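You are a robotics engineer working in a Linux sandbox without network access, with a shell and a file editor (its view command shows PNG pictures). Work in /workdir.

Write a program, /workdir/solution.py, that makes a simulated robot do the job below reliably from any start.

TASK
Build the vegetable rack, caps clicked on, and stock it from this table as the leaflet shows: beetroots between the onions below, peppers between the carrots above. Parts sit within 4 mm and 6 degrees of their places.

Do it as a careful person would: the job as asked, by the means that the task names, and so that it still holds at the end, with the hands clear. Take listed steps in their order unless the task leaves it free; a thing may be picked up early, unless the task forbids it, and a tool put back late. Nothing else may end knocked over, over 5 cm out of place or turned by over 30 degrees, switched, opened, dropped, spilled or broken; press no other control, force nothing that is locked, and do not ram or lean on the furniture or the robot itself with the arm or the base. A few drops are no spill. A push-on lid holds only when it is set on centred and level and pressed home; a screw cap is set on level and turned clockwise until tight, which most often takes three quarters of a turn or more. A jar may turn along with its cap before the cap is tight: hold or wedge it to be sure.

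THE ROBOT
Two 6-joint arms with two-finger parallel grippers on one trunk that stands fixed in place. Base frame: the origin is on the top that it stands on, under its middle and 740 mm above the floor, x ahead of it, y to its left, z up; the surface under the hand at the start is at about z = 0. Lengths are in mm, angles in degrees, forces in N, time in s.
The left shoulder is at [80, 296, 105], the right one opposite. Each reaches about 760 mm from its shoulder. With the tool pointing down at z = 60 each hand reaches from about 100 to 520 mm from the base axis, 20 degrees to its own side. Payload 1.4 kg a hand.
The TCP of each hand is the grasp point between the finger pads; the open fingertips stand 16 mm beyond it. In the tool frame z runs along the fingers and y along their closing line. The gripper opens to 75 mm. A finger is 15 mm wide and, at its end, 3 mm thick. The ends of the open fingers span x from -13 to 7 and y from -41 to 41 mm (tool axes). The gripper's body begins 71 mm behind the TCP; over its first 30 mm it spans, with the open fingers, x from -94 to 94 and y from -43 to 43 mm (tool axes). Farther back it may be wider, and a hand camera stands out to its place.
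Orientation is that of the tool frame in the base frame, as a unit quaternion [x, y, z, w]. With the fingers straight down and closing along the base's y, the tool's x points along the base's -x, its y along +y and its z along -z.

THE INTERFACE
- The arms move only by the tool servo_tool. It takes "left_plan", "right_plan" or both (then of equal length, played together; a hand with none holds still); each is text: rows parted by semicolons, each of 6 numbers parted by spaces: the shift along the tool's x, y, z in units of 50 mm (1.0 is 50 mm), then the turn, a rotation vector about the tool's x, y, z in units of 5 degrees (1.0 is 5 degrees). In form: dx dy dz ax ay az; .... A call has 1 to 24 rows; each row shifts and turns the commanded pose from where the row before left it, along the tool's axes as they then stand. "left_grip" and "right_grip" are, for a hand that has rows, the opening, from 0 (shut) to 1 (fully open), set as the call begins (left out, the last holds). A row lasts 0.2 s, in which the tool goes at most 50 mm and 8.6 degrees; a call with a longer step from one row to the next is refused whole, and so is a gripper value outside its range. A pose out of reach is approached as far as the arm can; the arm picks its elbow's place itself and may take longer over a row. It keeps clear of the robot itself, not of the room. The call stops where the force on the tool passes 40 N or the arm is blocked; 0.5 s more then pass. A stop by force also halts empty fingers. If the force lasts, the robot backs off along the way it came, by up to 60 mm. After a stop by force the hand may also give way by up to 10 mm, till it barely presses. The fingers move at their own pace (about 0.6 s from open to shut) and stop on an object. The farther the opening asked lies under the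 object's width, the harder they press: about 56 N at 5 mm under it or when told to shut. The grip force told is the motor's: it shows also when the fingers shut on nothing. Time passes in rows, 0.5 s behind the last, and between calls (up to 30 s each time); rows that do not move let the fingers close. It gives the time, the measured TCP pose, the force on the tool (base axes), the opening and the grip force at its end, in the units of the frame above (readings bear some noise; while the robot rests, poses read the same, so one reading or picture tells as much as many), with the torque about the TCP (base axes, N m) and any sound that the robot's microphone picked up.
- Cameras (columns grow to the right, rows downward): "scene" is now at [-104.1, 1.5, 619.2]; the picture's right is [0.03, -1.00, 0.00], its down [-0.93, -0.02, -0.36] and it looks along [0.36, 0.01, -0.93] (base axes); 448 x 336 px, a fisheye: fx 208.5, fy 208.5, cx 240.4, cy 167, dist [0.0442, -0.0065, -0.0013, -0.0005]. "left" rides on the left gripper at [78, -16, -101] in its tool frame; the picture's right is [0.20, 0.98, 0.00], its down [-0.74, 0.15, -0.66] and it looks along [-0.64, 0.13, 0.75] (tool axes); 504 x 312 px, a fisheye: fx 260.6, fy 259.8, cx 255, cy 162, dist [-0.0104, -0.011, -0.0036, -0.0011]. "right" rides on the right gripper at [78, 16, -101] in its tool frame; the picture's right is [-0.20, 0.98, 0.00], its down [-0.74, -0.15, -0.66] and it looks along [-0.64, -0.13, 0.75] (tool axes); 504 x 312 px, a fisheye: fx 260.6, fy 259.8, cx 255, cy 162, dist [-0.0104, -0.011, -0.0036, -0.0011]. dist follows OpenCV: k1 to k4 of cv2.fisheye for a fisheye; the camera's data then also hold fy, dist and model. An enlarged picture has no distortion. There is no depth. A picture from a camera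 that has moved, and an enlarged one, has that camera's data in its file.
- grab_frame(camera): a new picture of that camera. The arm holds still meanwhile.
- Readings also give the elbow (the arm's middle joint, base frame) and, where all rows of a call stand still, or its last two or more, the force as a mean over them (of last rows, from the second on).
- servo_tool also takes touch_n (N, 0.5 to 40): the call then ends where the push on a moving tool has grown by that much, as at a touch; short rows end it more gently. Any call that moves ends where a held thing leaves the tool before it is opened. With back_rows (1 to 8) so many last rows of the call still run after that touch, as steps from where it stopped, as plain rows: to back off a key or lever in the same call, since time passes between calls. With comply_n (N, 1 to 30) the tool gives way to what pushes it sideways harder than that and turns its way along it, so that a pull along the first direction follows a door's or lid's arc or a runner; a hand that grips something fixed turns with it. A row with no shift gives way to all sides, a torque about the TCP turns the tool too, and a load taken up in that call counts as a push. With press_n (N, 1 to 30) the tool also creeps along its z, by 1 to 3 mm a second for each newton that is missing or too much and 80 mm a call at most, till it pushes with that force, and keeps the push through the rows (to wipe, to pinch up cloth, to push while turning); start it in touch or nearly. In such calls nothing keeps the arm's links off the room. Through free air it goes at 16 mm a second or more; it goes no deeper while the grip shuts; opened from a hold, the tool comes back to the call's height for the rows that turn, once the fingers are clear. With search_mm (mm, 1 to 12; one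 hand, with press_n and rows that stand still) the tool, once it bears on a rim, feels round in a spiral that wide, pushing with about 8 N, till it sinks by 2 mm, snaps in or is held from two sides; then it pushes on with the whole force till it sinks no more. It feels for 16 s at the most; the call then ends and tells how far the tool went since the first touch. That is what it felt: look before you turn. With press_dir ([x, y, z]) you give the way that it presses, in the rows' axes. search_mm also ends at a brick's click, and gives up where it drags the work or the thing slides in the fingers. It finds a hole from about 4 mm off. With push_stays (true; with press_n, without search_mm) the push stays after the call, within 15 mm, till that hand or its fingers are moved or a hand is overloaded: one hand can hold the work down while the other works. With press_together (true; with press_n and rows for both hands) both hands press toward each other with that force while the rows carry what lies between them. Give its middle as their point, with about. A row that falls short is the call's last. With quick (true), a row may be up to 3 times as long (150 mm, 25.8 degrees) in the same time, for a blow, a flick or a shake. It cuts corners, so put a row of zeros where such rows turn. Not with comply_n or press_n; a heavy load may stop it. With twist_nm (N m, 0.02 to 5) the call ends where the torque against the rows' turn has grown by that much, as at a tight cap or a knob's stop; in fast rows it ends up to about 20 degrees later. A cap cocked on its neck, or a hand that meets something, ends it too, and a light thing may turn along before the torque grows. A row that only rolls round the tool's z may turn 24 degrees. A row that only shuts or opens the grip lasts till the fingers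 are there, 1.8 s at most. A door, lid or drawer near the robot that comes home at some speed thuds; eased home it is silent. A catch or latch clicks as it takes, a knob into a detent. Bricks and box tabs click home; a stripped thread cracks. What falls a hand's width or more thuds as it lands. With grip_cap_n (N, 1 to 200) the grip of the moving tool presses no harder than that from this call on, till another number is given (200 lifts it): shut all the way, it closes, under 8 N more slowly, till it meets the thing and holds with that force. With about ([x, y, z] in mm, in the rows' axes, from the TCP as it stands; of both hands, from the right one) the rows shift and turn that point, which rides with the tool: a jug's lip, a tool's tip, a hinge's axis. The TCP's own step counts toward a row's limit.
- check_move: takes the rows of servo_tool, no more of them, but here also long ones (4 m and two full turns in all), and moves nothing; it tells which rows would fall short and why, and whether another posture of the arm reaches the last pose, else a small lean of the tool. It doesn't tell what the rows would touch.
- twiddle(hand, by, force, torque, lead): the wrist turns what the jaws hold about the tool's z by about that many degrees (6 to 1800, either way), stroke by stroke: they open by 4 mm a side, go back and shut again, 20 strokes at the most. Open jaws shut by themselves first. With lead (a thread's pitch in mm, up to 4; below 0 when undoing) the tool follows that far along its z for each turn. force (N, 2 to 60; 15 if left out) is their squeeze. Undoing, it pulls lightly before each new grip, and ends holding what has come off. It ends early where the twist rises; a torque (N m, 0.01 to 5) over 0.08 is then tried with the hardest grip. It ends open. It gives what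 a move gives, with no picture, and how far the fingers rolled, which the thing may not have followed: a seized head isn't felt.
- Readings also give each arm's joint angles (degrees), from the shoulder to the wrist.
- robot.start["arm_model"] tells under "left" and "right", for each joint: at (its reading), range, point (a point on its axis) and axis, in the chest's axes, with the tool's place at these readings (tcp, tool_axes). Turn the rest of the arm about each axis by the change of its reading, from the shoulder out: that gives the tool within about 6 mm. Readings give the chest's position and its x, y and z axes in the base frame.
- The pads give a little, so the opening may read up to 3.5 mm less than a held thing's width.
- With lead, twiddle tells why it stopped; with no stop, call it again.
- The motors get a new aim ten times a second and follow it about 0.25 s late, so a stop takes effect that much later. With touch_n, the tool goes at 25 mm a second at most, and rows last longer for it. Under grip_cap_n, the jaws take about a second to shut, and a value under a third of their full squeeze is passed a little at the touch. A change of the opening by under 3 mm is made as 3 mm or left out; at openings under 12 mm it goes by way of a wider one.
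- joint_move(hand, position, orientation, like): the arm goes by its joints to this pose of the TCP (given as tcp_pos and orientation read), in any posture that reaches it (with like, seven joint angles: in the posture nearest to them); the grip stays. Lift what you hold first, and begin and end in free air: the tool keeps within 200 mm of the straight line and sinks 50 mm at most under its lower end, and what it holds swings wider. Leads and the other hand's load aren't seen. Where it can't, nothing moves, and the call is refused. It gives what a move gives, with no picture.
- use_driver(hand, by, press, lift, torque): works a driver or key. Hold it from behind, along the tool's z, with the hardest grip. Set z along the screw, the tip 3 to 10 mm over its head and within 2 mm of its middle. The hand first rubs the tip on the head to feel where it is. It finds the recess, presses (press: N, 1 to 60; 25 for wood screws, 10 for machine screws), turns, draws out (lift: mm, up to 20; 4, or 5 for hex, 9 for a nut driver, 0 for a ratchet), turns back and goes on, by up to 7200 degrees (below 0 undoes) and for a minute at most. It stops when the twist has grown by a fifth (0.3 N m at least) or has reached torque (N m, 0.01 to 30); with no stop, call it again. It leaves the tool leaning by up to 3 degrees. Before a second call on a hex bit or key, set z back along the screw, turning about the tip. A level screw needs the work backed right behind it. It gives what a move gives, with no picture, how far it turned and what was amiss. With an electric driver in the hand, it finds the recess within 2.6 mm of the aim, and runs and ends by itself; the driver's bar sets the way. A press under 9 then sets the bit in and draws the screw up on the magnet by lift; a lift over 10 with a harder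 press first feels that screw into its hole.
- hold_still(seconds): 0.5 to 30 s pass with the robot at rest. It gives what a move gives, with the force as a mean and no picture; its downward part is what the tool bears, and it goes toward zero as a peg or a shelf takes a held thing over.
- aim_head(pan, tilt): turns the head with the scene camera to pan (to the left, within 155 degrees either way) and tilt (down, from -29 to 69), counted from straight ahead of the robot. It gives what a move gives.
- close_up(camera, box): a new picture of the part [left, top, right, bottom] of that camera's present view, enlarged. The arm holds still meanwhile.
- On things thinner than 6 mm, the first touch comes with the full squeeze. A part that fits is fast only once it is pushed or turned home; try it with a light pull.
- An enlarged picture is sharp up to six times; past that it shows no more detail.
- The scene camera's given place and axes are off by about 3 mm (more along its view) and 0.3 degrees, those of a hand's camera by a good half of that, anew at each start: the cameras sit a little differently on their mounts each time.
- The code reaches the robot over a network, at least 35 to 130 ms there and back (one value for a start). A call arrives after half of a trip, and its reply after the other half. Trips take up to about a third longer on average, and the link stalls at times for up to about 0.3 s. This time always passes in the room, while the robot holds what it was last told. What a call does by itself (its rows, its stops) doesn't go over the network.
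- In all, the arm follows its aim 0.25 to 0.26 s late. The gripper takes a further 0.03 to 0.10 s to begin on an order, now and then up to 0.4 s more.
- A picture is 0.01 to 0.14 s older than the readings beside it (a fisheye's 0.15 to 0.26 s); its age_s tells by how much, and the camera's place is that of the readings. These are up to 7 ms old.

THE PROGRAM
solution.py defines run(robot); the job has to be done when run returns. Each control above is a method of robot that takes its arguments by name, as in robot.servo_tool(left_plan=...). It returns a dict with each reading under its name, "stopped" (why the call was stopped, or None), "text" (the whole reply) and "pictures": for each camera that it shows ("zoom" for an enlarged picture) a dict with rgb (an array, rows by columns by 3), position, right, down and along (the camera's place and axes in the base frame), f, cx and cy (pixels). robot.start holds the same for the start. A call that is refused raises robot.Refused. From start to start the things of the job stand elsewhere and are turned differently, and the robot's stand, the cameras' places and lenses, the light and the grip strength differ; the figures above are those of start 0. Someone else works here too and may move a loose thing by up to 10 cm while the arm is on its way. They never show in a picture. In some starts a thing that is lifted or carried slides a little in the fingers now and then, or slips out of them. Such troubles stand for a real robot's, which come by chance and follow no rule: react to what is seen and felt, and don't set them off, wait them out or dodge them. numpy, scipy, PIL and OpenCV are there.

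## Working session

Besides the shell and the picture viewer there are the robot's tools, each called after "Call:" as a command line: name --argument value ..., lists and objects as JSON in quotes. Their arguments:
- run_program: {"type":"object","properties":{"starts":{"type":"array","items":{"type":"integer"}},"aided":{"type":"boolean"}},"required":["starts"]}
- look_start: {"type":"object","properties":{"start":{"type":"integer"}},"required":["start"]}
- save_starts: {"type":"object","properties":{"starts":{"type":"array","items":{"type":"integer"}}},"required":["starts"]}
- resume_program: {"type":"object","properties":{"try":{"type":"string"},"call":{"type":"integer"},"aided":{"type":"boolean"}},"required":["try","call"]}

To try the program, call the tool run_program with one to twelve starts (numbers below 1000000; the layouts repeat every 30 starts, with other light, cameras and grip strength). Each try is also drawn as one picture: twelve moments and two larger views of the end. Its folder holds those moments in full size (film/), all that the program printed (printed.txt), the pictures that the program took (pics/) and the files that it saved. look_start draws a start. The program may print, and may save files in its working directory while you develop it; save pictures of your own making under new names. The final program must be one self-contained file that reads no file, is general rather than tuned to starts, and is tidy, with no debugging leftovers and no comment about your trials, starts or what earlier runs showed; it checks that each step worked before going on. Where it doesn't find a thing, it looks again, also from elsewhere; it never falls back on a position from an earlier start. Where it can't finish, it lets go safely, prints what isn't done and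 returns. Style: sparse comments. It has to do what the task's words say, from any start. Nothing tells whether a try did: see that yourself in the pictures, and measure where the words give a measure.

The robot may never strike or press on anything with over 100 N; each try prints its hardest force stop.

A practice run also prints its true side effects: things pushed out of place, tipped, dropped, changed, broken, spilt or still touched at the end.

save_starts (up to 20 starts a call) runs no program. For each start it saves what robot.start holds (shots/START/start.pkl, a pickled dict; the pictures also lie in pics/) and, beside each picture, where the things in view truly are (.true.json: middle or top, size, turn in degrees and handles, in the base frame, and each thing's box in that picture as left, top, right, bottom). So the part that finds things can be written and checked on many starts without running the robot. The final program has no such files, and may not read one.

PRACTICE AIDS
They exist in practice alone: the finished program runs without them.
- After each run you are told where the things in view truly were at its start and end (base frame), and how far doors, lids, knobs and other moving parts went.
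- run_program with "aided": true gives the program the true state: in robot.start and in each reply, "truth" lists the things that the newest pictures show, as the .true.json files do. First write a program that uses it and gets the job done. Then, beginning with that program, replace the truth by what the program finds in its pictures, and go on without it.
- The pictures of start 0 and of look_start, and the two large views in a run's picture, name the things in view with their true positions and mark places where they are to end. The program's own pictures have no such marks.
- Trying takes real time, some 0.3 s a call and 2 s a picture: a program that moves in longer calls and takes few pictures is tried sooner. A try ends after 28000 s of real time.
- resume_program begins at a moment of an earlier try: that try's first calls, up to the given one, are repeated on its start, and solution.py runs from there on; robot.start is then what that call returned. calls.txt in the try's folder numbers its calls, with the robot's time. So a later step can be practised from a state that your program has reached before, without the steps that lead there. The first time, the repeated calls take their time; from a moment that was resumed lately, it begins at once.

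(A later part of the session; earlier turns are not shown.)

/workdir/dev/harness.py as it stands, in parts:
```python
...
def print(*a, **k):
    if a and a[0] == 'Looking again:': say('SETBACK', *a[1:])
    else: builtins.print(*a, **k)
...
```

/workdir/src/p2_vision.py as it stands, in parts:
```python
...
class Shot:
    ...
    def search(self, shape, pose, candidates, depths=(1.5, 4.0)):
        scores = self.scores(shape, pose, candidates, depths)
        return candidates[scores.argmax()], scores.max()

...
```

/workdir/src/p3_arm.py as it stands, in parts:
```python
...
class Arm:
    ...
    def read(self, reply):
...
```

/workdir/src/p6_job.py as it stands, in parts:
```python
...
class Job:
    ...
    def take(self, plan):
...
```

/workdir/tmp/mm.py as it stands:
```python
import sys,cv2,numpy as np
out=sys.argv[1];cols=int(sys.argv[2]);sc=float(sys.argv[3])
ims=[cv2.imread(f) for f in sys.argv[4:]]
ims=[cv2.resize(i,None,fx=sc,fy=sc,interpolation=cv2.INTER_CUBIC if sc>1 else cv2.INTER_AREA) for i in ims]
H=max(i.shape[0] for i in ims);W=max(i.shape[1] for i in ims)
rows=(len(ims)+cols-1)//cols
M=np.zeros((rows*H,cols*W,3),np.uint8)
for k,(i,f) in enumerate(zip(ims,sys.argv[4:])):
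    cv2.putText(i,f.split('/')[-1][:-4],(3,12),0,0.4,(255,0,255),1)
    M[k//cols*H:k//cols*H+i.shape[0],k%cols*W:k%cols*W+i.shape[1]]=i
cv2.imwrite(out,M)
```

```bash
cd /workdir && for s in 81 75 70 64 63 67 71 68 86 72; do echo == $s; awk '/NUDGE/{p=1} p&&/NUDGE|insist/{print} p&&/ carrot \(.*placed/{print; n++; if(n%2==0)p=0}' runs/024_start$s/log.txt | sed -E 's/array//g; s/ +/ /g; s/\([^)]*\) [0-9.]+ placed//' | cut -c1-130;  grep -E "PLACED carrot.*local \[" runs/024_start$s/log.txt | sed -E 's/array//g; s/ +/ /g; s/\([^)]*\) local//' | cut -c1-130; done
```

```text
== 81
[762 1123s] NUDGE [ -0. -39. 3.5] right cost 1.1 pitch 62
[777 1153s] insist err [ 3.7 1.3 2.7 0.3 -1.2 0.1] F [ 1.8 -1.1 2.9]
[827 1216s] carrot  [-0.1 -6.6 1.2] misfit 1.69 TRUE (([-1. , -6. , 1.5]), 91.0, 10)
[827 1216s] carrot  [ 0. -3.2 -0.2] misfit 0.81 TRUE (([ 0. , -2. , 0.2]), 92.0, 10)
[827 1216s] NUDGE [-0.1 -6.6 1.2] right cost 1.0 pitch 63
[840 1245s] insist err [ 1.5 0.4 1. 0.2 -0.4 -0. ] F [0.2 0.9 2.6]
[857 1256s] carrot  [ 0.3 -2.9 1. ] misfit 0.76 TRUE (([ 0. , -2. , 0.7]), 91.0, 10)
[857 1256s] carrot  [-0. -3.4 -0.5] misfit 0.87 TRUE (([ 0. , -2. , -0.8]), 92.0, 10)
[762 1123s] PLACED carrot  [ -0. -39. 3.5] misfit 9.79 TRUE (([ -1. , -39.1, 3.4]), 94.0, 9)
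[811 1206s] PLACED carrot  [ 0.1 -1.9 -2.2] misfit 0.72 TRUE (([ 0. , -2. , 0.2]), 92.0, 10)
== 75
[734 1116s] NUDGE [ 0. -38.4 0.9] right cost 1.1 pitch 73
[747 1144s] insist err [ 0.1 -0.1 0.2 0.3 -0.2 0. ] F [ 0.8 -2.1 1.5]
[788 1203s] carrot  [0.1 2.1 1.3] misfit 0.61 TRUE (([ 0. , 1.2, -1.2]), 101.0, 10)
[788 1203s] carrot  [ 0.5 -0.8 -2.6] misfit 0.69 TRUE (([ 0. , 0.4, -1.6]), 102.0, 10)
[734 1116s] PLACED carrot  [ 0. -38.4 0.9] misfit 9.60 TRUE (([ 0. , -38.6, -0.6]), 102.0, 10)
[777 1193s] PLACED carrot  [0. 0.7 1.9] misfit 0.50 TRUE (([ 0. , 1.2, -1.2]), 101.0, 10)
== 70
[653 988s] NUDGE [ -0. -37.6 1.2] right cost 1.1 pitch 62
[666 1017s] insist err [ 2.2 -0.8 1.7 -0.3 -1. -0. ] F [ 1.5 -0.9 5.1]
[707 1075s] carrot  [ 0.2 -5.5 -1.9] misfit 1.46 TRUE (([ 0. , -5. , -2.7]), 83.0, 9)
[707 1075s] carrot  [ 0.2 -1.2 0.3] misfit 0.31 TRUE (([ 0. , -0.4, -0.7]), 84.0, 9)
[707 1075s] NUDGE [ 0.2 -5.5 -1.9] right cost 1.1 pitch 62
[720 1103s] insist err [ 2.1 -0.3 1. -0.2 -0.5 0.2] F [ 0.8 -1.5 3.3]
[733 1115s] carrot  [-0.3 -2.8 -1. ] misfit 0.74 TRUE (([ 0. , -2.9, -1.9]), 83.0, 9)
[733 1115s] carrot  [ 0.2 -1. 0.4] misfit 0.27 TRUE (([ 0. , -0.2, 0.3]), 84.0, 9)
[653 988s] PLACED carrot  [ -0. -37.6 1.2] misfit 9.40 TRUE (([ 0. , -38. , -0.3]), 84.0, 9)
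[696 1066s] PLACED carrot  [ 0.2 -0.7 2.4] misfit 0.64 TRUE (([ 0. , -0.4, -0.7]), 84.0, 9)
== 64
[599 917s] NUDGE [ -0.1 -39.4 1.8] right cost 1.1 pitch 62
[613 948s] insist err [ 4.9 -0.3 2.6 -0.3 -1.2 0.2] F [-0.4 -1.8 3.1]
[652 1002s] carrot  [ 0.2 -2.4 -0.5] misfit 0.63 TRUE (([ 0. , -0.6, -1. ]), 81.0, 9)
[652 1002s] carrot  [ 0.8 2.4 -1.4] misfit 0.74 TRUE (([ 0. , 3.5, -0.4]), 81.0, 9)
[599 917s] PLACED carrot  [ -0.1 -39.4 1.8] misfit 9.86 TRUE (([ 0. , -39. , -0.5]), 81.0, 9)
[640 992s] PLACED carrot  [ 0.3 -3.2 0.9] misfit 0.82 TRUE (([ 0. , -0.6, -1. ]), 81.0, 9)
== 63
[862 1234s] NUDGE [ -0.3 -11.3 1.3] right cost 1.1 pitch 67
[876 1266s] insist err [ 0.1 0.3 1.3 -0. -0.3 -0.2] F [ 0.2 -2.5 -0.6]
[925 1328s] carrot  [-0.1 -1.5 -3.8] misfit 1.02 TRUE (([ 0. , -0.5, -4.5]), 100.0, 10)
[925 1328s] carrot  [ 0.5 -3.2 -0.1] misfit 0.81 TRUE (([ 0. , -1.8, 0. ]), 100.0, 10)
[862 1234s] PLACED carrot  [ -0.3 -11.3 1.3] misfit 2.84 TRUE (([ 0. , -10. , -2.1]), 100.0, 10)
[910 1319s] PLACED carrot  [ 0.6 -3.3 2.7] misfit 1.07 TRUE (([ 0. , -1.8, 0. ]), 100.0, 10)
== 67
[720 1043s] NUDGE [ 0.1 -19.3 0.2] right cost 1.3 pitch 65
[731 1064s] insist err [ 0.6 0.1 0.3 0. -0.3 -0.2] F [1.8 3. 1.1]
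[780 1128s] carrot  [-0.1 -0.6 -0. ] misfit 0.15 TRUE (([0. , 0.1, 0.5]), 94.0, 10)
[780 1128s] carrot  [0.2 0.7 2. ] misfit 0.53 TRUE (([ 0. , -0.3, 2.5]), 94.0, 10)
[720 1043s] PLACED carrot  [ 0.1 -19.3 0.2] misfit 4.82 TRUE (([ 0. , -17.9, 0.2]), 94.0, 10)
[768 1120s] PLACED carrot  [ 0.1 -0.7 2.7] misfit 0.69 TRUE (([ 0. , -0.3, 2.5]), 94.0, 10)
== 71
[723 1138s] NUDGE [ -0.1 -19.8 3.6] left cost 1.3 pitch 62
[736 1164s] insist err [ 0.1 1.3 1.3 -0.2 -0.4 0.3] F [-0.4 3.2 0. ]
[781 1235s] carrot  [ 0.3 -2.3 2.4] misfit 0.83 TRUE (([ 0. , -1.8, 2.5]), 87.0, 9)
[781 1235s] carrot  [ 0.1 -0.9 0.2] misfit 0.23 TRUE (([ 0. , -0. , 0.6]), 87.0, 9)
[723 1138s] PLACED carrot  [ -0.1 -19.8 3.6] misfit 5.03 TRUE (([ 0. , -20.9, 1.5]), 87.0, 9)
[768 1226s] PLACED carrot  [ 0.1 -1.6 1.9] misfit 0.63 TRUE (([ 0. , -0. , 0.6]), 87.0, 9)
== 68
[711 1094s] NUDGE [ -0. -39.6 -0.4] right cost 1.1 pitch 62
[724 1123s] insist err [ 7.3 0.6 3.9 0.1 -2.2 0.2] F [1.4 0.2 5.5]
[768 1190s] carrot  [ -0. -10.1 -2.5] misfit 2.60 TRUE (([ 0. , -10.3, -2.5]), 97.0, 9)
[768 1190s] carrot  [0.4 0.7 2.4] misfit 0.64 TRUE (([0. , 0.4, 1.1]), 99.0, 9)
[768 1190s] NUDGE [ -0. -10.1 -2.5] right cost 1.1 pitch 62
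[781 1217s] insist err [ 2. -0.1 0.9 0.1 -0.7 0.1] F [-0.7 0. 1.5]
[793 1229s] carrot  [ 0.1 -4.2 -3.1] misfit 1.29 TRUE (([ 0. , -3.2, -2.5]), 97.0, 9)
[793 1229s] carrot  [0.5 1. 2.2] misfit 0.60 TRUE (([0. , 0.4, 1.1]), 98.0, 9)
[793 1229s] NUDGE [ 0.1 -4.2 -3.1] right cost 1.1 pitch 62
[806 1255s] insist err [ 1.9 0. -0.4 -0.3 -0.3 -0.1] F [ 0.6 -0.4 1. ]
[818 1267s] carrot  [ 0. -0.8 -2. ] misfit 0.53 TRUE (([ 0. , -0.4, -1.1]), 97.0, 9)
[818 1267s] carrot  [0.5 1.1 1.9] misfit 0.56 TRUE (([0. , 0.4, 1.1]), 98.0, 9)
[711 1094s] PLACED carrot  [ -0. -39.6 -0.4] misfit 9.90 TRUE (([ -1. , -39.7, -1.6]), 98.0, 9)
[759 1181s] PLACED carrot  [ 0.4 -2.2 1.6] misfit 0.70 TRUE (([0. , 0.4, 1.1]), 99.0, 9)
== 86
[740 1162s] NUDGE [ -0.2 -41.6 1.5] right cost 2.2 pitch 67
[754 1196s] insist err [ 0.4 -0.5 -0.2 -0.1 -0.3 -0.2] F [ 1.5 -0.7 2.3]
[768 1209s] carrot  [ 0. -1.9 0.3] misfit 0.49 TRUE (([ 0. , -1. , -0.1]), -87.0, 10)
[768 1209s] carrot  [ 0.7 -1.9 0. ] misfit 0.51 TRUE (([-1. , -2. , -0.9]), -89.0, 10)
[679 1061s] PLACED carrot  [ 0.6 -3.7 -0.6] misfit 0.94 TRUE (([-1. , -2. , -0.9]), -89.0, 10)
[728 1152s] PLACED carrot  [ -0.1 -39.6 1.1] misfit 9.90 TRUE (([ 0. , -39. , 1.2]), -90.0, 10)
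== 72
[725 1120s] NUDGE [ -0. -19. -3.1] left cost 1.2 pitch 68
[740 1148s] insist err [-2.1 3.3 0.3 0.4 0. 0.2] F [-0.6 2.2 0.1]
[786 1211s] carrot  [ 0.2 2.3 -2.3] misfit 0.82 TRUE (([-1. , 3.4, -4.1]), 76.0, 10)
[786 1211s] carrot  [-0.1 -2.4 0.5] misfit 0.62 TRUE (([-1. , -1.2, 0.5]), 77.0, 10)
[725 1120s] PLACED carrot  [ -0. -19. -3.1] misfit 4.80 TRUE (([ 0. , -18.6, -6.2]), 77.0, 9)
[774 1202s] PLACED carrot  [-0. -1.2 1.9] misfit 0.56 TRUE (([-1. , -1.2, 0.5]), 77.0, 10)
```

```bash
cd /workdir && awk '/TAKE left carrot \(461/{p=1} p{print} /PLACED/{if(p)exit}' runs/024_start72/log.txt | sed -E 's/array//g; s/ +/ /g' | cut -c1-210; awk '/\[904.*TAKE/{p=1} p{print} /PLACED/{if(p)exit}' runs/024_start75/log.txt | sed -E 's/array//g; s/ +/ /g' | cut -c1-210
```

```text
[698 1067s] TAKE left carrot (461.4 392.6 14.0 h90.9 t90.0) -> (230.1 54.0 145.1 h168.1 t90.0) slot cost 0.8 6.4 pitch 68 68 [-14 34 83 59 112 79] [ 57 3 94 66 74 -40]
[698 1067s] route left 2 0.0s gaps [134.8 95.8 44.2]
[701 1080s] fit carrot cam504 m1.00 (462.0 392.9 14.0 h69.6 t90.0) moved [ 0.6 0.3 0. 0. -0. 0.1] sd [1.2 2.2 0.4 0.3 0.3 0.3]
[701 1080s] recheck carrot (462.0 392.9 14.0 h69.6 t90.0) ([463.0, 388.0, 14.0], ([ 1. , -4.9, -0. ]), -90.0, 9)
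[702 1083s] slide z47 err [ 0. -1.6 1. -0.2 0.1 -0.3] F [-0.4 -0.4 0.9] open 46.4
[703 1084s] slide z26 err [ 0.6 -1.8 0.6 -0. 0. -0.2] F [ 0.3 -0.4 2.2] open 46.4
[704 1086s] settle err [ 0.1 -1.2 -1.1 -0. -0. -0.2] F [-2.3 -1. 1.4]
[706 1088s] fingers 0 -> 29.5 21.8
[707 1090s] slide z56 err [ 1.1 -2. -3.5 -0.2 0.8 -0.2] F [-1.1 0.1 -2.6] open 29.5 part [ 0.9 -2. -3.3]
[707 1090s] SNAP 707
[707 1090s] route left 4 1.3s gaps [ 28.4 40.2 104.4 34.4 26.1]
[714 1108s] fit yellow cam448 m0.94 (259.4 47.4 127.0 h77.3 t0.1) moved [ 0.1 -0. -0.1 0. -0.1 0. ] sd [0.5 0.4 0.6 0.2 0.2 0.1]
[715 1108s] fit yellow cam504 m0.89 (259.3 46.9 126.8 h77.1 t0.1) moved [-0. -0.5 -0.2 -0.1 0.1 -0.2] sd [0.1 0.1 0.2 0.1 0.1 0.1]
[715 1108s] fit yellow cam504 m0.89 (259.4 47.0 126.9 h77.0 t0.2) moved [ 0. 0.1 0.1 -0.1 0.1 -0.1] sd [0.1 0.2 0.3 0.2 0.2 0.1]
[715 1108s] learn left 13 miss [-0.8 -0.1 0.2 0.2 -0.2 0.3] tcp moved [-0.2 0.1 0.1] left [-0.5 -0. 0.2 0.1 -0.1 0.3]
[716 1108s] fit carrot cam504 m0.93 (234.3 59.4 185.8 h86.0 t94.7) moved [ 1.2 6.3 -2.6 4.1 -0.6 0.2] sd [0.5 1.6 1.5 0.9 1. 0.3]
[716 1108s] fit yellow cam504 m0.88 (259.2 46.9 126.8 h77.1 t0.1) moved [-0.2 -0.5 -0.1 -0.1 0. -0.2] sd [0.1 0.1 0.2 0.1 0.1 0.1]
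[717 1108s] fit carrot cam448 m0.74 (235.1 59.2 185.0 h87.6 t93.0) moved [ 0.7 -0.5 -1. -1.7 0.2 -0.2] sd [0.6 0.7 0.9 0.7 0.9 0.3]
[717 1108s] gauge (235.1 59.2 185.0 h87.6 t93.0) grip moved [ 2. 6.2 -3.5 2.4 -0.4 0.2] TRUE ([232.0, 50.0, 189.0], ([-3.1, -9.2, 4. ]), 77.0, 10) (([-0.4, -2.4, 0. ]),)
[718 1111s] slide z175 err [-0.9 0.2 -2.3 0.6 0.5 -0.1] F [ 2.9 -2.7 2. ] open 29.5 part [-1. 0.3 -2. ]
[719 1112s] slide z165 err [-0.1 1.6 -3. 0.5 0.5 0.1] F [ 1.8 -2.7 2.1] open 29.5 part [-0.3 1.8 -2.8]
[720 1114s] settle err [ 0.2 -0.4 -0.3 -0. 0.1 -0.1] F [ 0.2 -1.7 -0.4] part [ 0.2 -0.4 -0.4]
[721 1116s] slide z160 err [-0.3 1.2 -1.3 0.2 0.2 0. ] F [ 1.3 -3.1 1.8] open 29.5 part [-0.3 1.2 -1.2]
[723 1118s] fingers 39.0 -> 39.6 0.0
[724 1120s] slide z218 err [-0.2 0.7 -3.9 0.5 0.4 -0.4] F [-2.5 0.1 -3.2] open 39.6
[725 1120s] fit carrot cam504 m1.00 (228.4 51.2 145.0 h-98.7 t90.0) moved [-1.4 -4. 0.1 -0. 0. -0.3] sd [1.1 1.6 0.4 0.3 0.3 0.3]
[725 1120s] recheck carrot (228.4 51.2 145.0 h-98.7 t90.0) ([227.0, 46.0, 145.0], ([-1.4, -5.2, -0. ]), 77.0, 9)
[725 1120s] PLACED carrot (228.4 51.2 145.0 h-98.7 t90.0) local [ -0. -19. -3.1] misfit 4.80 TRUE (([ 0. , -18.6, -6.2]), 77.0, 9)
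[904 1368s] TAKE right pepper (265.3 -316.7 168.7 h-0.0 t0.2) -> (262.0 -316.3 168.7 h-8.3 t0.1) slot cost 0.5 0.5 pitch 60 60 [ -3 -33 118 66 93 6] [ -4 -34 119 66 92 4]
[904 1368s] route right 1 0.0s gaps [97. 40.2]
[907 1378s] fit pepper cam504 m0.59 (260.3 -318.3 168.6 h-0.0 t0.2) moved [-5.1 -1.6 -0. 0.1 0. 0. ] sd [1.8 1.1 0.4 0.3 0.3 0. ]
[907 1378s] recheck pepper (260.3 -318.3 168.6 h-0.0 t0.2) ([268.0, -316.0, 168.0], ([ 7.7, 2.3, -0.6]), 48.0, 3)
[908 1381s] slide z195 err [ 0.6 -2.4 -2.6 0.1 0.3 -0.4] F [1.5 1.1 2.1] open 68.9
[909 1383s] slide z175 err [ 1.1 -1. -4.5 0.2 0.6 -0.1] F [0.2 1.6 2. ] open 68.9
[910 1385s] settle err [ 0.6 -0.5 -2.1 -0. 0. -0.2] F [-0.7 -1.3 -4.4]
[912 1387s] fingers 0 -> 47.7 20.2
[913 1389s] slide z218 err [ 2.5 -0.5 -1.7 0. 0. -0.1] F [-1.6 0.3 -3.2] open 47.7 part [ 2.5 -0.5 -1.7]
[913 1389s] SNAP 913
[913 1389s] route right 1 0.1s gaps [32.8 36. ]
[915 1390s] fit yellow cam448 m0.98 (252.7 -273.3 127.1 h101.7 t0.2) moved [-0.4 -0.1 0.3 -0.1 0.1 0. ] sd [0.7 0.5 0.7 0.2 0.3 0.1]
[916 1390s] fit yellow cam504 m0.96 (252.7 -273.1 126.7 h101.6 t0.2) moved [-0. 0.2 -0.3 0.1 0.1 -0.1] sd [0.2 0.2 0.2 0.1 0.1 0.1]
[916 1390s] fit yellow cam504 m0.96 (252.7 -273.2 126.6 h101.7 t0.2) moved [ 0. -0.1 -0.1 0.1 -0. 0.1] sd [0.2 0.4 0.2 0.2 0.3 0.3]
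[916 1390s] learn right 22 miss [-0.1 0.3 0.4 -0.2 -0. 0. ] tcp moved [-0. 0. 0.] left [-0.1 0.3 0.4 -0.2 -0. 0. ]
[917 1390s] fit pepper cam504 m0.75 (264.0 -318.5 212.1 h-8.9 t0.3) moved [ 1. 0.2 -0.3 0. 0. -0. ] sd [1.9 0.7 1.1 0.3 0.3 0.3]
[917 1390s] fit yellow cam504 m0.96 (252.7 -273.2 126.7 h101.6 t0.2) moved [-0. 0.1 -0.3 0.1 0.1 -0.1] sd [0.2 0.2 0.1 0.1 0.1 0.1]
[918 1390s] fit pepper cam448 m0.85 (264.3 -318.3 212.0 h-8.9 t0.3) moved [ 0.3 0.2 -0.5 -0. 0.1 -0. ] sd [1.2 0.8 1. 0.3 0.3 0.3]
[918 1390s] gauge (264.3 -318.3 212.0 h-8.9 t0.3) grip moved [ 1.3 0.4 -0.4 -0.1 0. 0.1] TRUE ([270.0, -318.0, 212.0], ([5.7, 0.3, 0. ]), 50.0, 2) (([ 3.2, 1.3, -1.1]),)
[919 1394s] slide z188 err [ 0.8 -1.8 -1.5 0.1 0. -0.1] F [ 1.3 -1.4 3.3] open 47.7 part [ 0.8 -1.8 -1.5]
[920 1395s] slide z178 err [ 1.4 -1.6 -1.5 0. -0. 0. ] F [ 0.1 -0.7 2.2] open 47.7 part [ 1.4 -1.6 -1.5]
[925 1402s] settle err [ 0.3 -2.4 0. -0.1 0. -0.2] F [ 0. 0. -1.] part [ 0.3 -2.4 0. ]
[926 1403s] slide z173 err [ 1.3 -1.1 -0.2 -0. -0.3 0. ] F [ 0.9 -2. 2.3] open 47.7 part [ 1.3 -1.1 -0.2]
[928 1405s] fingers 58.2 -> 58.6 0.1
[929 1408s] slide z229 err [-0. 0.5 -3.4 0.1 0.5 0.1] F [-1.2 -1.6 -2.3] open 58.6
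[930 1408s] fit pepper cam504 m0.61 (258.5 -318.5 169.0 h-0.0 t0.0) moved [-2.1 -1.2 -0. 0. 0. -0. ] sd [1.9 1.1 0.4 0.3 0.3 0. ]
[930 1408s] recheck pepper (258.5 -318.5 169.0 h-0.0 t0.0) ([267.0, -318.0, 168.0], ([ 8.5, 0.5, -1. ]), 50.0, 3)
[930 1408s] PLACED pepper (258.5 -318.5 169.0 h-0.0 t0.0) local [-1.4 3.6 -0.1] misfit 0.97 TRUE (([-4.3, -1. , 0. ]), 50.0, 3)
```

```bash
cd /workdir && python3 tmp/mm.py tmp/m.png 2 0.85 runs/024_start72/f{701,716,717,725}_carrot.jpg && python3 tmp/mm.py tmp/m2.png 2 0.85 runs/024_start75/f{907,917,918,930}_pepper.jpg
```

```text
(no output)
```

View /workdir/tmp/m.png

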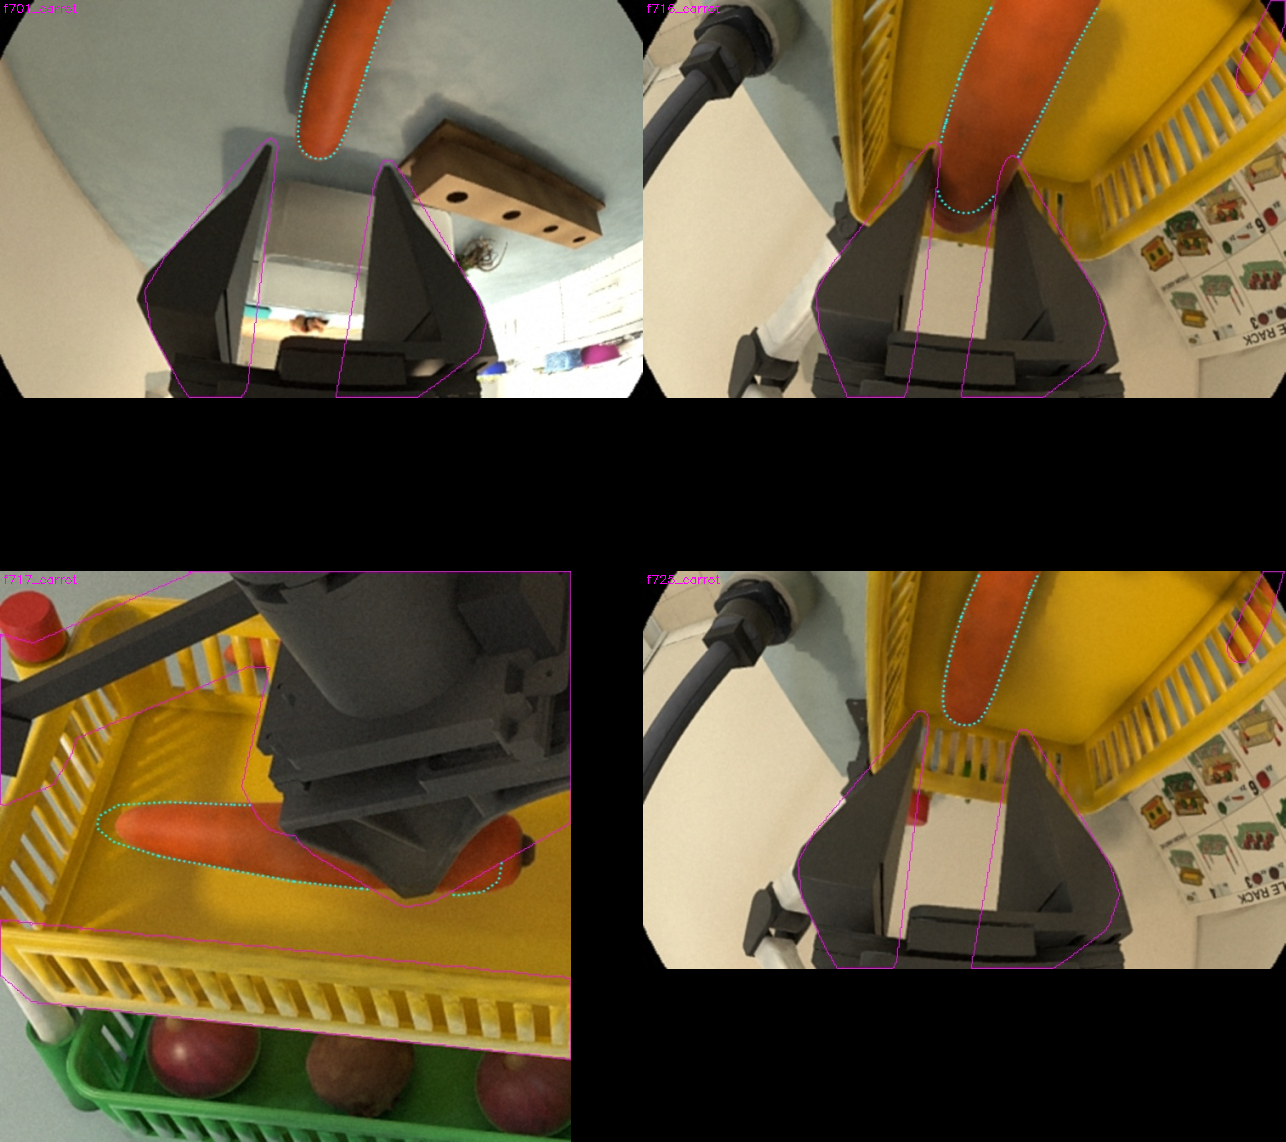

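View /workdir/tmp/m2.png

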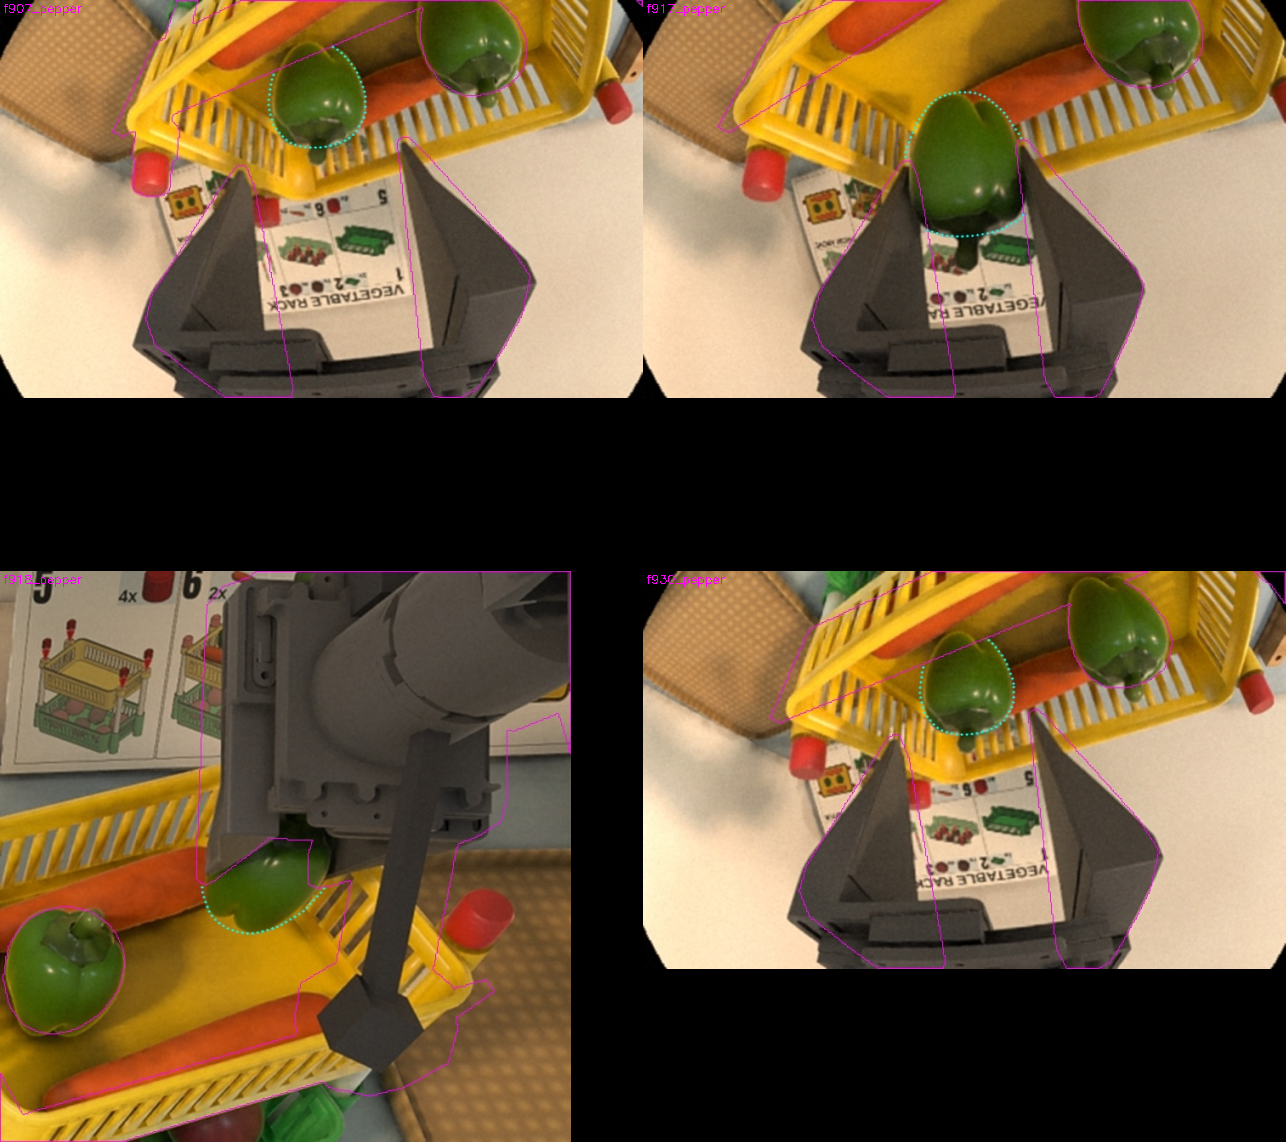

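```bash
cd /workdir && cat > tmp/acc3.py <<'E'
import re,glob,sys,numpy as np,collections
np.set_printoptions(precision=1,suppress=True,linewidth=200)
num=lambda s:np.array([float(x) for x in re.findall(r'-?\d+\.?\d*',s)])
D=collections.defaultdict(list)
for pat in sys.argv[1].split(','):
  for f in sorted(glob.glob('runs/%s/log.txt'%pat)):
    L=open(f).read().split('\n');g=None
    for l in L:
        if 'TAKE' in l: g=None;take=l;pitch=num(l.split('pitch')[1])[:2];sl=[]
        if ' gauge ' in l:
            m=re.search(r'gauge \((.*?)\) grip moved (\[.*?\]) TRUE \((\[.*?\]), array\((\[.*?\])\), (.*?), (\d+)\) \(array\((\[.*?\])\)',l)
            g=m and (num(m[4])-num(m[7]),num(m[2]),num(m[3]),num(m[1]),num(m[7]));sl=[]
        if g and 'part [' in l: sl.append(num(l.split('part')[1]))
        m=re.search(r'PLACED (onion|beetroot|carrot|pepper) \((.*?)\) local (\[.*?\]) misfit [\d.]+ TRUE \(array\((\[.*?\])\)',l)
        if 'recheck' in l: rc=l
        if m and g:
            goal=num(take.split('->')[1].split(')')[0])[:3]
            t=re.search(r'\(\[(.*?)\], array',rc)
            if not t: continue
            fin=num(t[1])-g[4]-goal
            if np.abs(fin).max()>15 or np.abs(g[0]).max()>15: continue
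            D[m[1]].append(np.r_[g[0],g[1][:3],sl[-2][:2],sl[-1][:2],fin[:2],fin[:2]-g[0][:2]-sl[-1][:2]])
            if m[1] in sys.argv[2:]: print(f[5:-8],m[1],take.split()[3],pitch,'gauge err',g[0],'moved',g[1][:3],'settle',sl[-2],'last',sl[-1],'final',fin[:2],'rest',D[m[1]][-1][-2:])
for k,v in D.items():
    v=np.array(v);print(k,len(v))
    for n,a,b in (('gauge err',0,3),('moved',3,6),('err w/o gauge',0,0),('settle',6,8),('last',8,10),('final',10,12),('rest',12,14)):
        x=v[:,a:b] if b else v[:,:3]+v[:,3:6]
        print('   ',n,x.mean(0),x.std(0))
E
python3 tmp/acc3.py '024*' pepper carrot
```

```text
024_start63 carrot left [66. 66.] gauge err [ 0.8 -6.   3.5] moved [ 0.7  3.4 -3.1] settle [-1.4  3.9 -7.6] last [-0.8  2.4 -2.2] final [-0.7 -2.6] rest [-0.7  1. ]
024_start63 carrot right [73. 73.] gauge err [1.6 0.9 1. ] moved [-0.7 -2.9 -0.7] settle [ 0.3  0.5 -0.1] last [1.6 0.5 0.8] final [1.7 0.9] rest [-1.5 -0.5]
024_start63 pepper right [70. 70.] gauge err [1.5 0.2 2.7] moved [ 0.1  0.2 -2.1] settle [-0.1 -0.8 -0.2] last [-0.2 -0.5 -1.3] final [3.2 0.5] rest [1.9 0.8]
024_start63 pepper right [60. 60.] gauge err [1.1 0.7 2.6] moved [ 0.3 -0.6 -1.3] settle [-0.4 -0.6 -1. ] last [-0.2 -0.6  0.2] final [0.7 1.8] rest [-0.2  1.7]
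024_start64 carrot right [71. 71.] gauge err [0.1 0.2 0.8] moved [ 0.1 -2.6 -0. ] settle [-0.4 -0.6  0.3] last [0.8 0.1 0.9] final [0.9 0.4] rest [-0.   0.1]
024_start64 carrot right [73. 73.] gauge err [0.9 0.  0.7] moved [-1.3 -1.9  0.3] settle [-0.3 -0.2 -0.4] last [ 1.2 -0.7  1.1] final [ 1.4 -0.7] rest [-0.7 -0. ]
024_start64 pepper right [60. 60.] gauge err [ 1.3 -1.6  2.8] moved [ 1.4 -0.3  0.2] settle [ 0.2 -0.1  1.1] last [-0.3 -0.   0.9] final [2.  0.8] rest [1.  2.4]
024_start64 pepper right [60. 60.] gauge err [ 1.7 -0.5  2.4] moved [ 0.7  0.3 -0.8] settle [-0.1  0.1  0.3] last [ 0.6 -0.9 -0.1] final [ 4.1 -1.6] rest [ 1.8 -0.2]
024_start64 pepper right [60. 60.] gauge err [ 2.2 -0.3  2. ] moved [-1.5  0.4 -1.6] settle [0.  0.2 0.6] last [-0.6 -0.6  0.3] final [1.6 0.5] rest [0.  1.4]
024_start67 carrot right [75. 75.] gauge err [-0.4 -0.1  1.2] moved [ 0.2 -1.3  0.4] settle [-0.2 -0.5 -1.5] last [-0.7 -0.3  0.1] final [-2.1 -0.1] rest [-1.   0.3]
024_start67 carrot right [72. 71.] gauge err [0.5 0.9 0.8] moved [-2.3 -1.7 -0.6] settle [-1.   0.1  1.4] last [-0.4  0.8  0.8] final [-0.6  2.1] rest [-0.7  0.4]
024_start67 pepper right [70. 70.] gauge err [ 0.7 -1.6  0.6] moved [ 2.   2.2 -0.1] settle [0.6 0.  0.5] last [-0.2  0.9  1.1] final [1.1 2.9] rest [0.6 3.6]
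024_start67 pepper right [60. 60.] gauge err [1.3 0.1 2.6] moved [-0.2  0.5 -0.6] settle [-0.4  0.3 -0.4] last [-0.9  0.2 -1.1] final [-0.6  1.4] rest [-1.   1.1]
024_start67 pepper right [70. 70.] gauge err [ 1.  -0.9  1.1] moved [-2.2  0.3 -1.6] settle [-0.5  0.1  1.3] last [-0.5  0.5  0.9] final [ 0.1 -2. ] rest [-0.4 -1.6]
024_start67 pepper left [70. 70.] gauge err [0.6 0.7 0.7] moved [-0.2 -2.2 -0.9] settle [-0.2 -0.3 -0.2] last [ 2.2 -0.8  0.5] final [3.  0.1] rest [0.2 0.2]
024_start67 pepper left [70. 70.] gauge err [1.  0.2 1.8] moved [ 0.4 -1.4 -1.4] settle [1.6 0.4 0.7] last [ 1.   0.2 -0.3] final [ 0.  -0.7] rest [-2.  -1.1]
024_start68 carrot right [71. 72.] gauge err [ 0.6 -0.6  0.2] moved [ 0.3  0.2 -0.9] settle [ 0.6  0.  -0.2] last [ 1.1 -1.   1.9] final [ 2.  -1.3] rest [0.3 0.3]
024_start68 carrot right [73. 73.] gauge err [ 0.7  0.9 -1.1] moved [ 0.9 -0.9  1.2] settle [ 0.1 -0.2 -0.9] last [ 1.5 -0.1  3.8] final [0.1 0.7] rest [-2.1 -0.1]
024_start68 pepper right [60. 60.] gauge err [ 1.3 -0.5  2.9] moved [ 1.7 -0.5 -1. ] settle [ 0.4 -0.5 -0.3] last [ 0.5 -0.8  0.6] final [4.1 1.5] rest [2.3 2.8]
024_start68 pepper right [60. 60.] gauge err [ 2.1 -1.3  2.3] moved [-0.9  0.5 -1.9] settle [-0.6 -1.4 -2.1] last [ 1.3 -0.2 -0.2] final [ 6.8 -1.4] rest [3.4 0.1]
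024_start68 pepper right [60. 60.] gauge err [ 3.  -1.1  0.4] moved [-2.9  0.2 -0.6] settle [-0.3  0.2 -0.6] last [ 1.3 -0.1  1.1] final [3.2 0.7] rest [-1.1  1.9]
024_start68 pepper right [60. 60.] gauge err [ 1.9 -0.2  0.5] moved [-1.8 -0.9 -1.3] settle [ 0.2 -1.4  0.8] last [ 0.1 -0.3  1. ] final [ 1.5 -0.6] rest [-0.5 -0.1]
024_start68 pepper right [60. 60.] gauge err [ 1.8 -2.2  1.4] moved [ 1.3  0.9 -2.1] settle [-0.5  0.2 -0.1] last [ 0.9 -0.5  0.7] final [ 3.  -1.6] rest [0.3 1.1]
024_start68 pepper right [60. 60.] gauge err [ 1.8 -0.7  2.3] moved [ 0.4  0.6 -2. ] settle [ 0.1 -0.3 -0.5] last [ 2.8 -0.6  1.7] final [ 2.8 -1.5] rest [-1.8 -0.2]
024_start70 carrot right [67. 67.] gauge err [0.2 1.  2.1] moved [ 1.6 -1.5 -1.2] settle [-0.1  0.3 -0.1] last [-1.2 -1.3  2.2] final [0.2 0.8] rest [1.2 1.1]
024_start70 carrot right [73. 73.] gauge err [ 1.4 -0.5 -0.2] moved [-0.9 -1.3 -0.4] settle [-0.7  0.1 -0.7] last [-1.6 -1.4  1.9] final [-0.7 -0.8] rest [-0.5  1.1]
024_start70 pepper right [60. 60.] gauge err [ 1.6 -1.2  2.8] moved [ 2.2  1.5 -0.7] settle [-0.2  0.2 -0.4] last [-0.3 -0.8  2.9] final [ 3.4 -0.7] rest [2.1 1.3]
024_start70 pepper right [60. 60.] gauge err [ 2.  -1.8  2.3] moved [ 0.6  0.6 -1.7] settle [-0.3 -0.4  0.1] last [-0.1  0.4  2.4] final [ 4.7 -0.4] rest [2.8 1. ]
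024_start70 pepper right [60. 60.] gauge err [ 2.6 -2.   1.5] moved [ 1.8  1.6 -0.4] settle [0.3 0.1 0.1] last [-0.8 -1.1  1.2] final [ 0.7 -3. ] rest [-1.1  0.1]
024_start71 carrot left [75. 75.] gauge err [ 0.6 -0.4  2.2] moved [ 0.6 -1.1 -2.8] settle [ 0.5  0.1 -0.8] last [ 0.1  1.  -0.3] final [0.9 1.3] rest [0.2 0.7]
024_start71 carrot right [71. 71.] gauge err [0.5 1.5 1.3] moved [ 0.7 -2.5  0.5] settle [-0.2  0.1 -1.3] last [ 1.3 -0.3  0.4] final [-0.6  0.2] rest [-2.4 -1. ]
024_start71 pepper right [70. 70.] gauge err [ 0.3 -1.   1.1] moved [ 0.5  1.5 -1. ] settle [-0.4  0.5  0.6] last [0.3 0.2 1.1] final [0.3 2. ] rest [-0.3  2.8]
024_start71 pepper right [60. 60.] gauge err [ 1.2 -0.1  3.4] moved [ 0.7  1.1 -1.3] settle [-0.2  0.3 -0.7] last [ 0.2 -1.   1.6] final [-2.2  1.8] rest [-3.6  2.9]
024_start71 pepper left [70. 70.] gauge err [-0.3  0.1  0.8] moved [2.1 0.5 0. ] settle [-0.2  0.1 -0.3] last [-0.  -0.3  0.4] final [-0.2 -1.1] rest [ 0.1 -0.9]
024_start72 carrot left [68. 68.] gauge err [-2.7 -6.8  4. ] moved [ 2.   6.2 -3.5] settle [ 0.2 -0.4 -0.4] last [-0.3  1.2 -1.2] final [-2.7 -5.6] rest [ 0.3 -0. ]
024_start72 carrot left [71. 71.] gauge err [ 0.1 -0.3  0.6] moved [-1.1 -0.8 -0.3] settle [0.4 0.2 1.4] last [-0.2 -0.7  0. ] final [1.7 0.4] rest [1.8 1.4]
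024_start72 pepper right [60. 60.] gauge err [-0.9 -1.2  1.3] moved [0.5 2.3 0.3] settle [ 0.5 -0.2 -1.1] last [-0.2  1.3  0.6] final [-0.8  0. ] rest [ 0.3 -0.1]
024_start72 pepper right [70. 70.] gauge err [1.  0.9 2.5] moved [ 0.2  0.3 -0.4] settle [-0.2  0.  -0.8] last [ 0.8  0.2 -0.3] final [2.2 2.5] rest [0.4 1.4]
024_start72 pepper left [70. 70.] gauge err [-0.1  0.1  0.9] moved [ 0.2 -0.  -0.9] settle [-1.1  0.8 -0.5] last [-0.6 -0.5  0.2] final [-1.6 -1.2] rest [-0.9 -0.8]
024_start75 carrot right [67. 68.] gauge err [-0.1  0.2  1. ] moved [-0.4 -0.8 -0.2] settle [-0.3 -0.3 -0.4] last [ 0.8 -0.6 -0.4] final [ 0.9 -0.6] rest [ 0.2 -0.2]
024_start75 carrot right [73. 74.] gauge err [-0.1  0.8  0.3] moved [0.9 0.8 0.2] settle [ 1.  -1.   0.1] last [-0.7  0.6  0.9] final [-1.4 -1.1] rest [-0.6 -2.5]
024_start75 pepper right [60. 60.] gauge err [ 1.7 -1.3  2.1] moved [ 0.1 -0.1  0.7] settle [-0.4 -0.3 -1. ] last [ 0.2  0.1 -0.4] final [ 3.8 -0.7] rest [1.9 0.5]
024_start75 pepper right [60. 60.] gauge err [ 1.2 -0.6  1.2] moved [ 0.5  0.3 -0.6] settle [ 0.   0.6 -0.6] last [ 0.4 -1.2 -0.3] final [ 3.2 -0.1] rest [1.6 1.7]
024_start75 pepper right [60. 60.] gauge err [ 4.1 -2.   0.8] moved [ 1.5  0.3 -0.9] settle [0.3 0.6 0.7] last [ 1.2 -0.8 -0.3] final [ 3.9 -2.1] rest [-1.4  0.7]
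024_start75 pepper right [60. 60.] gauge err [ 2.5 -1.   1.1] moved [ 1.3  0.4 -0.4] settle [ 0.3 -2.4  0. ] last [ 1.3 -1.1 -0.2] final [ 1.8 -3. ] rest [-2.  -0.9]
024_start81 carrot right [71. 72.] gauge err [-1.   2.2  0.8] moved [-0.1 -2.2  0.9] settle [-0.4  1.   0.1] last [ 1.  -0.4  1.7] final [1.2 3.5] rest [1.2 1.7]
024_start81 carrot right [73. 73.] gauge err [ 0.4  0.  -0.4] moved [-0.8 -1.1  0.8] settle [ 0.1  0.1 -0.1] last [ 0.8 -0.3  1.1] final [1.  0.6] rest [-0.2  0.9]
024_start81 pepper right [70. 70.] gauge err [ 0.1 -0.5  3.8] moved [-2.2  0.  -1.5] settle [ 0.5 -0.2  0.5] last [ 0.6 -0.5  0.9] final [3.2 0.1] rest [2.5 1.1]
024_start81 pepper right [60. 60.] gauge err [1.6 0.  3.2] moved [1.4 0.3 0.3] settle [ 0.4 -0.8  0.6] last [-0.2 -0.7  1.4] final [4.5 1.2] rest [3.1 1.9]
024_start81 pepper right [60. 60.] gauge err [ 0.6 -0.2  2.5] moved [-2.5  0.1 -2.3] settle [-0.2 -0.3 -0.6] last [-0.4 -0.5  2.4] final [-1.8  0. ] rest [-2.   0.7]
024_start81 pepper right [60. 60.] gauge err [ 1.4 -0.4  2.5] moved [-2.1  1.9 -3.1] settle [-0.3 -0.4 -0.1] last [-1.  -1.1  1. ] final [ 0.5 -2.2] rest [ 0.1 -0.7]
024_start86 carrot right [73. 73.] gauge err [ 0.4 -0.7  0.2] moved [-0.3  2.4 -1. ] settle [ 0.1 -0.1  0. ] last [1.4 0.  1.4] final [ 3.7 -1.2] rest [ 1.9 -0.5]
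024_start86 carrot right [71. 71.] gauge err [-0.2  1.8  2.8] moved [ 0.3  1.2 -1. ] settle [ 0.2 -0.  -0.2] last [1.2 0.1 2.2] final [1.7 1.1] rest [ 0.7 -0.8]
024_start86 pepper right [60. 60.] gauge err [ 1.3 -0.1  2.4] moved [ 0.2  0.8 -2.3] settle [ 0.3  0.5 -0.9] last [ 1.3 -0.1  1. ] final [4. 1.] rest [1.4 1.2]
024_start86 pepper right [60. 60.] gauge err [ 2.3 -0.7  2.6] moved [ 1.  -0.2 -1.2] settle [ 0.4 -0.1 -0.3] last [ 1.5 -0.2  1.1] final [ 6.7 -0.1] rest [2.9 0.8]
024_start86 pepper right [60. 60.] gauge err [ 1.  -0.4  1.5] moved [-2.   0.8 -2.1] settle [-0.4  0.1 -0.2] last [2.2 0.2 1.1] final [3.1 0.2] rest [-0.1  0.4]
024_start86 pepper right [60. 60.] gauge err [ 1.2 -0.5  1.9] moved [-1.2  1.1 -2.5] settle [ 0.3 -1.1  0.2] last [1.2 0.5 1.4] final [ 2.5 -1.1] rest [ 0.1 -1.1]
onion 41
    gauge err [-0.  -0.1  0.5] [1.  0.8 0.7]
    moved [0.2 0.1 0.1] [0.7 1.  0.6]
    err w/o gauge [ 0.2 -0.   0.6] [1.1 1.2 0.8]
    settle [-0.1 -0.1] [0.4 0.4]
    last [0.  0.1] [0.8 0.6]
    final [0.  0.6] [1.2 1. ]
    rest [0.  0.6] [0.9 0.7]
beetroot 20
    gauge err [ 0.2 -0.2 -0. ] [0.8 0.5 0.9]
    moved [-0.2 -0.   0.3] [1.  0.6 0.6]
    err w/o gauge [ 0.  -0.2  0.3] [1.2 0.5 1. ]
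    settle [ 0.  -0.1] [0.3 0.4]
    last [-0.1 -0.2] [0.6 0.7]
    final [-0.2  0.2] [1.3 0.8]
    rest [-0.2  0.6] [0.7 0.9]
carrot 20
    gauge err [ 0.2 -0.2  1.1] [0.9 2.2 1.2]
    moved [ 0.  -0.4 -0.6] [1.  2.2 1.3]
    err w/o gauge [ 0.2 -0.7  0.5] [1.  1.4 0.8]
    settle [-0.1  0.2] [0.5 1. ]
    last [ 0.3 -0. ] [1.  0.9]
    final [ 0.4 -0.1] [1.5 1.8]
    rest [-0.1  0.2] [1.1 0.9]
pepper 37
    gauge err [ 1.4 -0.6  1.9] [0.9 0.8 0.9]
    moved [ 0.1  0.4 -1.1] [1.4 0.9 0.9]
    err w/o gauge [ 1.5 -0.2  0.8] [1.7 0.9 1.1]
    settle [-0.  -0.2] [0.5 0.6]
    last [ 0.4 -0.3] [0.9 0.6]
    final [ 2.1 -0.2] [2.2 1.5]
    rest [0.3 0.8] [1.7 1.2]
```

```bash
cd /workdir && ls runs/024_start75/pics | tail -12; ls runs/024_start75/pics | wc -l; tail -30 runs/024_start75/calls.txt | cut -c1-100; cat runs/024_start75/pics/$(ls runs/024_start75/pics | grep true | tail -1) | head -c 900; df -h /workdir | tail -1
```

```text
993_zoom.json
993_zoom.png
994_zoom.json
994_zoom.png
995_zoom.json
995_zoom.png
996_zoom.json
996_zoom.png
997_zoom.json
997_zoom.png
998_zoom.json
998_zoom.png
644
913 1389.2 s servo_tool
914 1390.5 s servo_tool
915 1390.6 s close_up
916 1390.9 s grab_frame
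917 1391.3 s grab_frame
918 1391.6 s close_up
919 1393.7 s servo_tool
920 1395.3 s servo_tool
921 1396.6 s servo_tool
922 1397.8 s servo_tool
923 1399.0 s servo_tool
924 1400.2 s servo_tool
925 1401.6 s servo_tool
926 1403.2 s servo_tool
927 1404.2 s servo_tool
928 1405.0 s servo_tool
929 1407.8 s servo_tool
930 1407.9 s grab_frame
931 1411.1 s servo_tool
932 1415.5 s servo_tool
933 1415.6 s grab_frame
934 1415.7 s close_up
935 1416.0 s close_up
936 1416.2 s close_up
937 1416.5 s close_up
938 1416.7 s close_up
939 1416.9 s close_up
940 1417.2 s close_up
941 1418.1 s close_up
942 1418.9 s close_up
/dev/vda        252G  5.5G   76G   7% /cat: runs/024_start75/pics/: Is a directory
```

```bash
cd /workdir && ls runs/024_start75/pics/*.png | xargs -n1 basename | sort -n | head -12 | tr '\n' ' '; echo; ls runs/024_start75/pics/*.png | xargs -n1 basename | sort -n | tail -14 | tr '\n' ' '; echo; grep -cE "grab_frame|close_up" runs/024_start75/calls.txt; ls runs/024_start75/pics/*.png | wc -l; head -14 runs/024_start75/calls.txt | tr '\n' ';'; cat runs/024_start75/pics/998_zoom.json
```

```text
000_left.png 000_right.png 000_scene.png 010_scene.png 011_zoom.png 012_zoom.png 013_zoom.png 014_zoom.png 015_zoom.png 016_zoom.png 017_zoom.png 018_zoom.png 
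972_right.png 973_right.png 974_zoom.png 986_right.png 989_scene.png 990_zoom.png 991_zoom.png 992_zoom.png 993_zoom.png 994_zoom.png 995_zoom.png 996_zoom.png 997_zoom.png 998_zoom.png 
319
322
1 2.8 s servo_tool;2 3.6 s joint_move;3 9.0 s servo_tool;4 11.8 s servo_tool;5 12.6 s joint_move;6 17.8 s servo_tool;7 19.1 s aim_head;8 19.2 s grab_frame;9 19.6 s close_up;10 20.2 s close_up;11 20.8 s close_up;12 21.2 s close_up;13 21.5 s close_up;14 21.7 s close_up;{"position": [-89.4, -7.5, 633.3], "right": [-0.1057, -0.9944, 0.0], "down": [-0.8245, 0.0876, -0.559], "along": [0.5559, -0.0591, -0.8292], "f": 1140.6, "cx": 537.9, "cy": 170.2, "age_s": 0.221}
```

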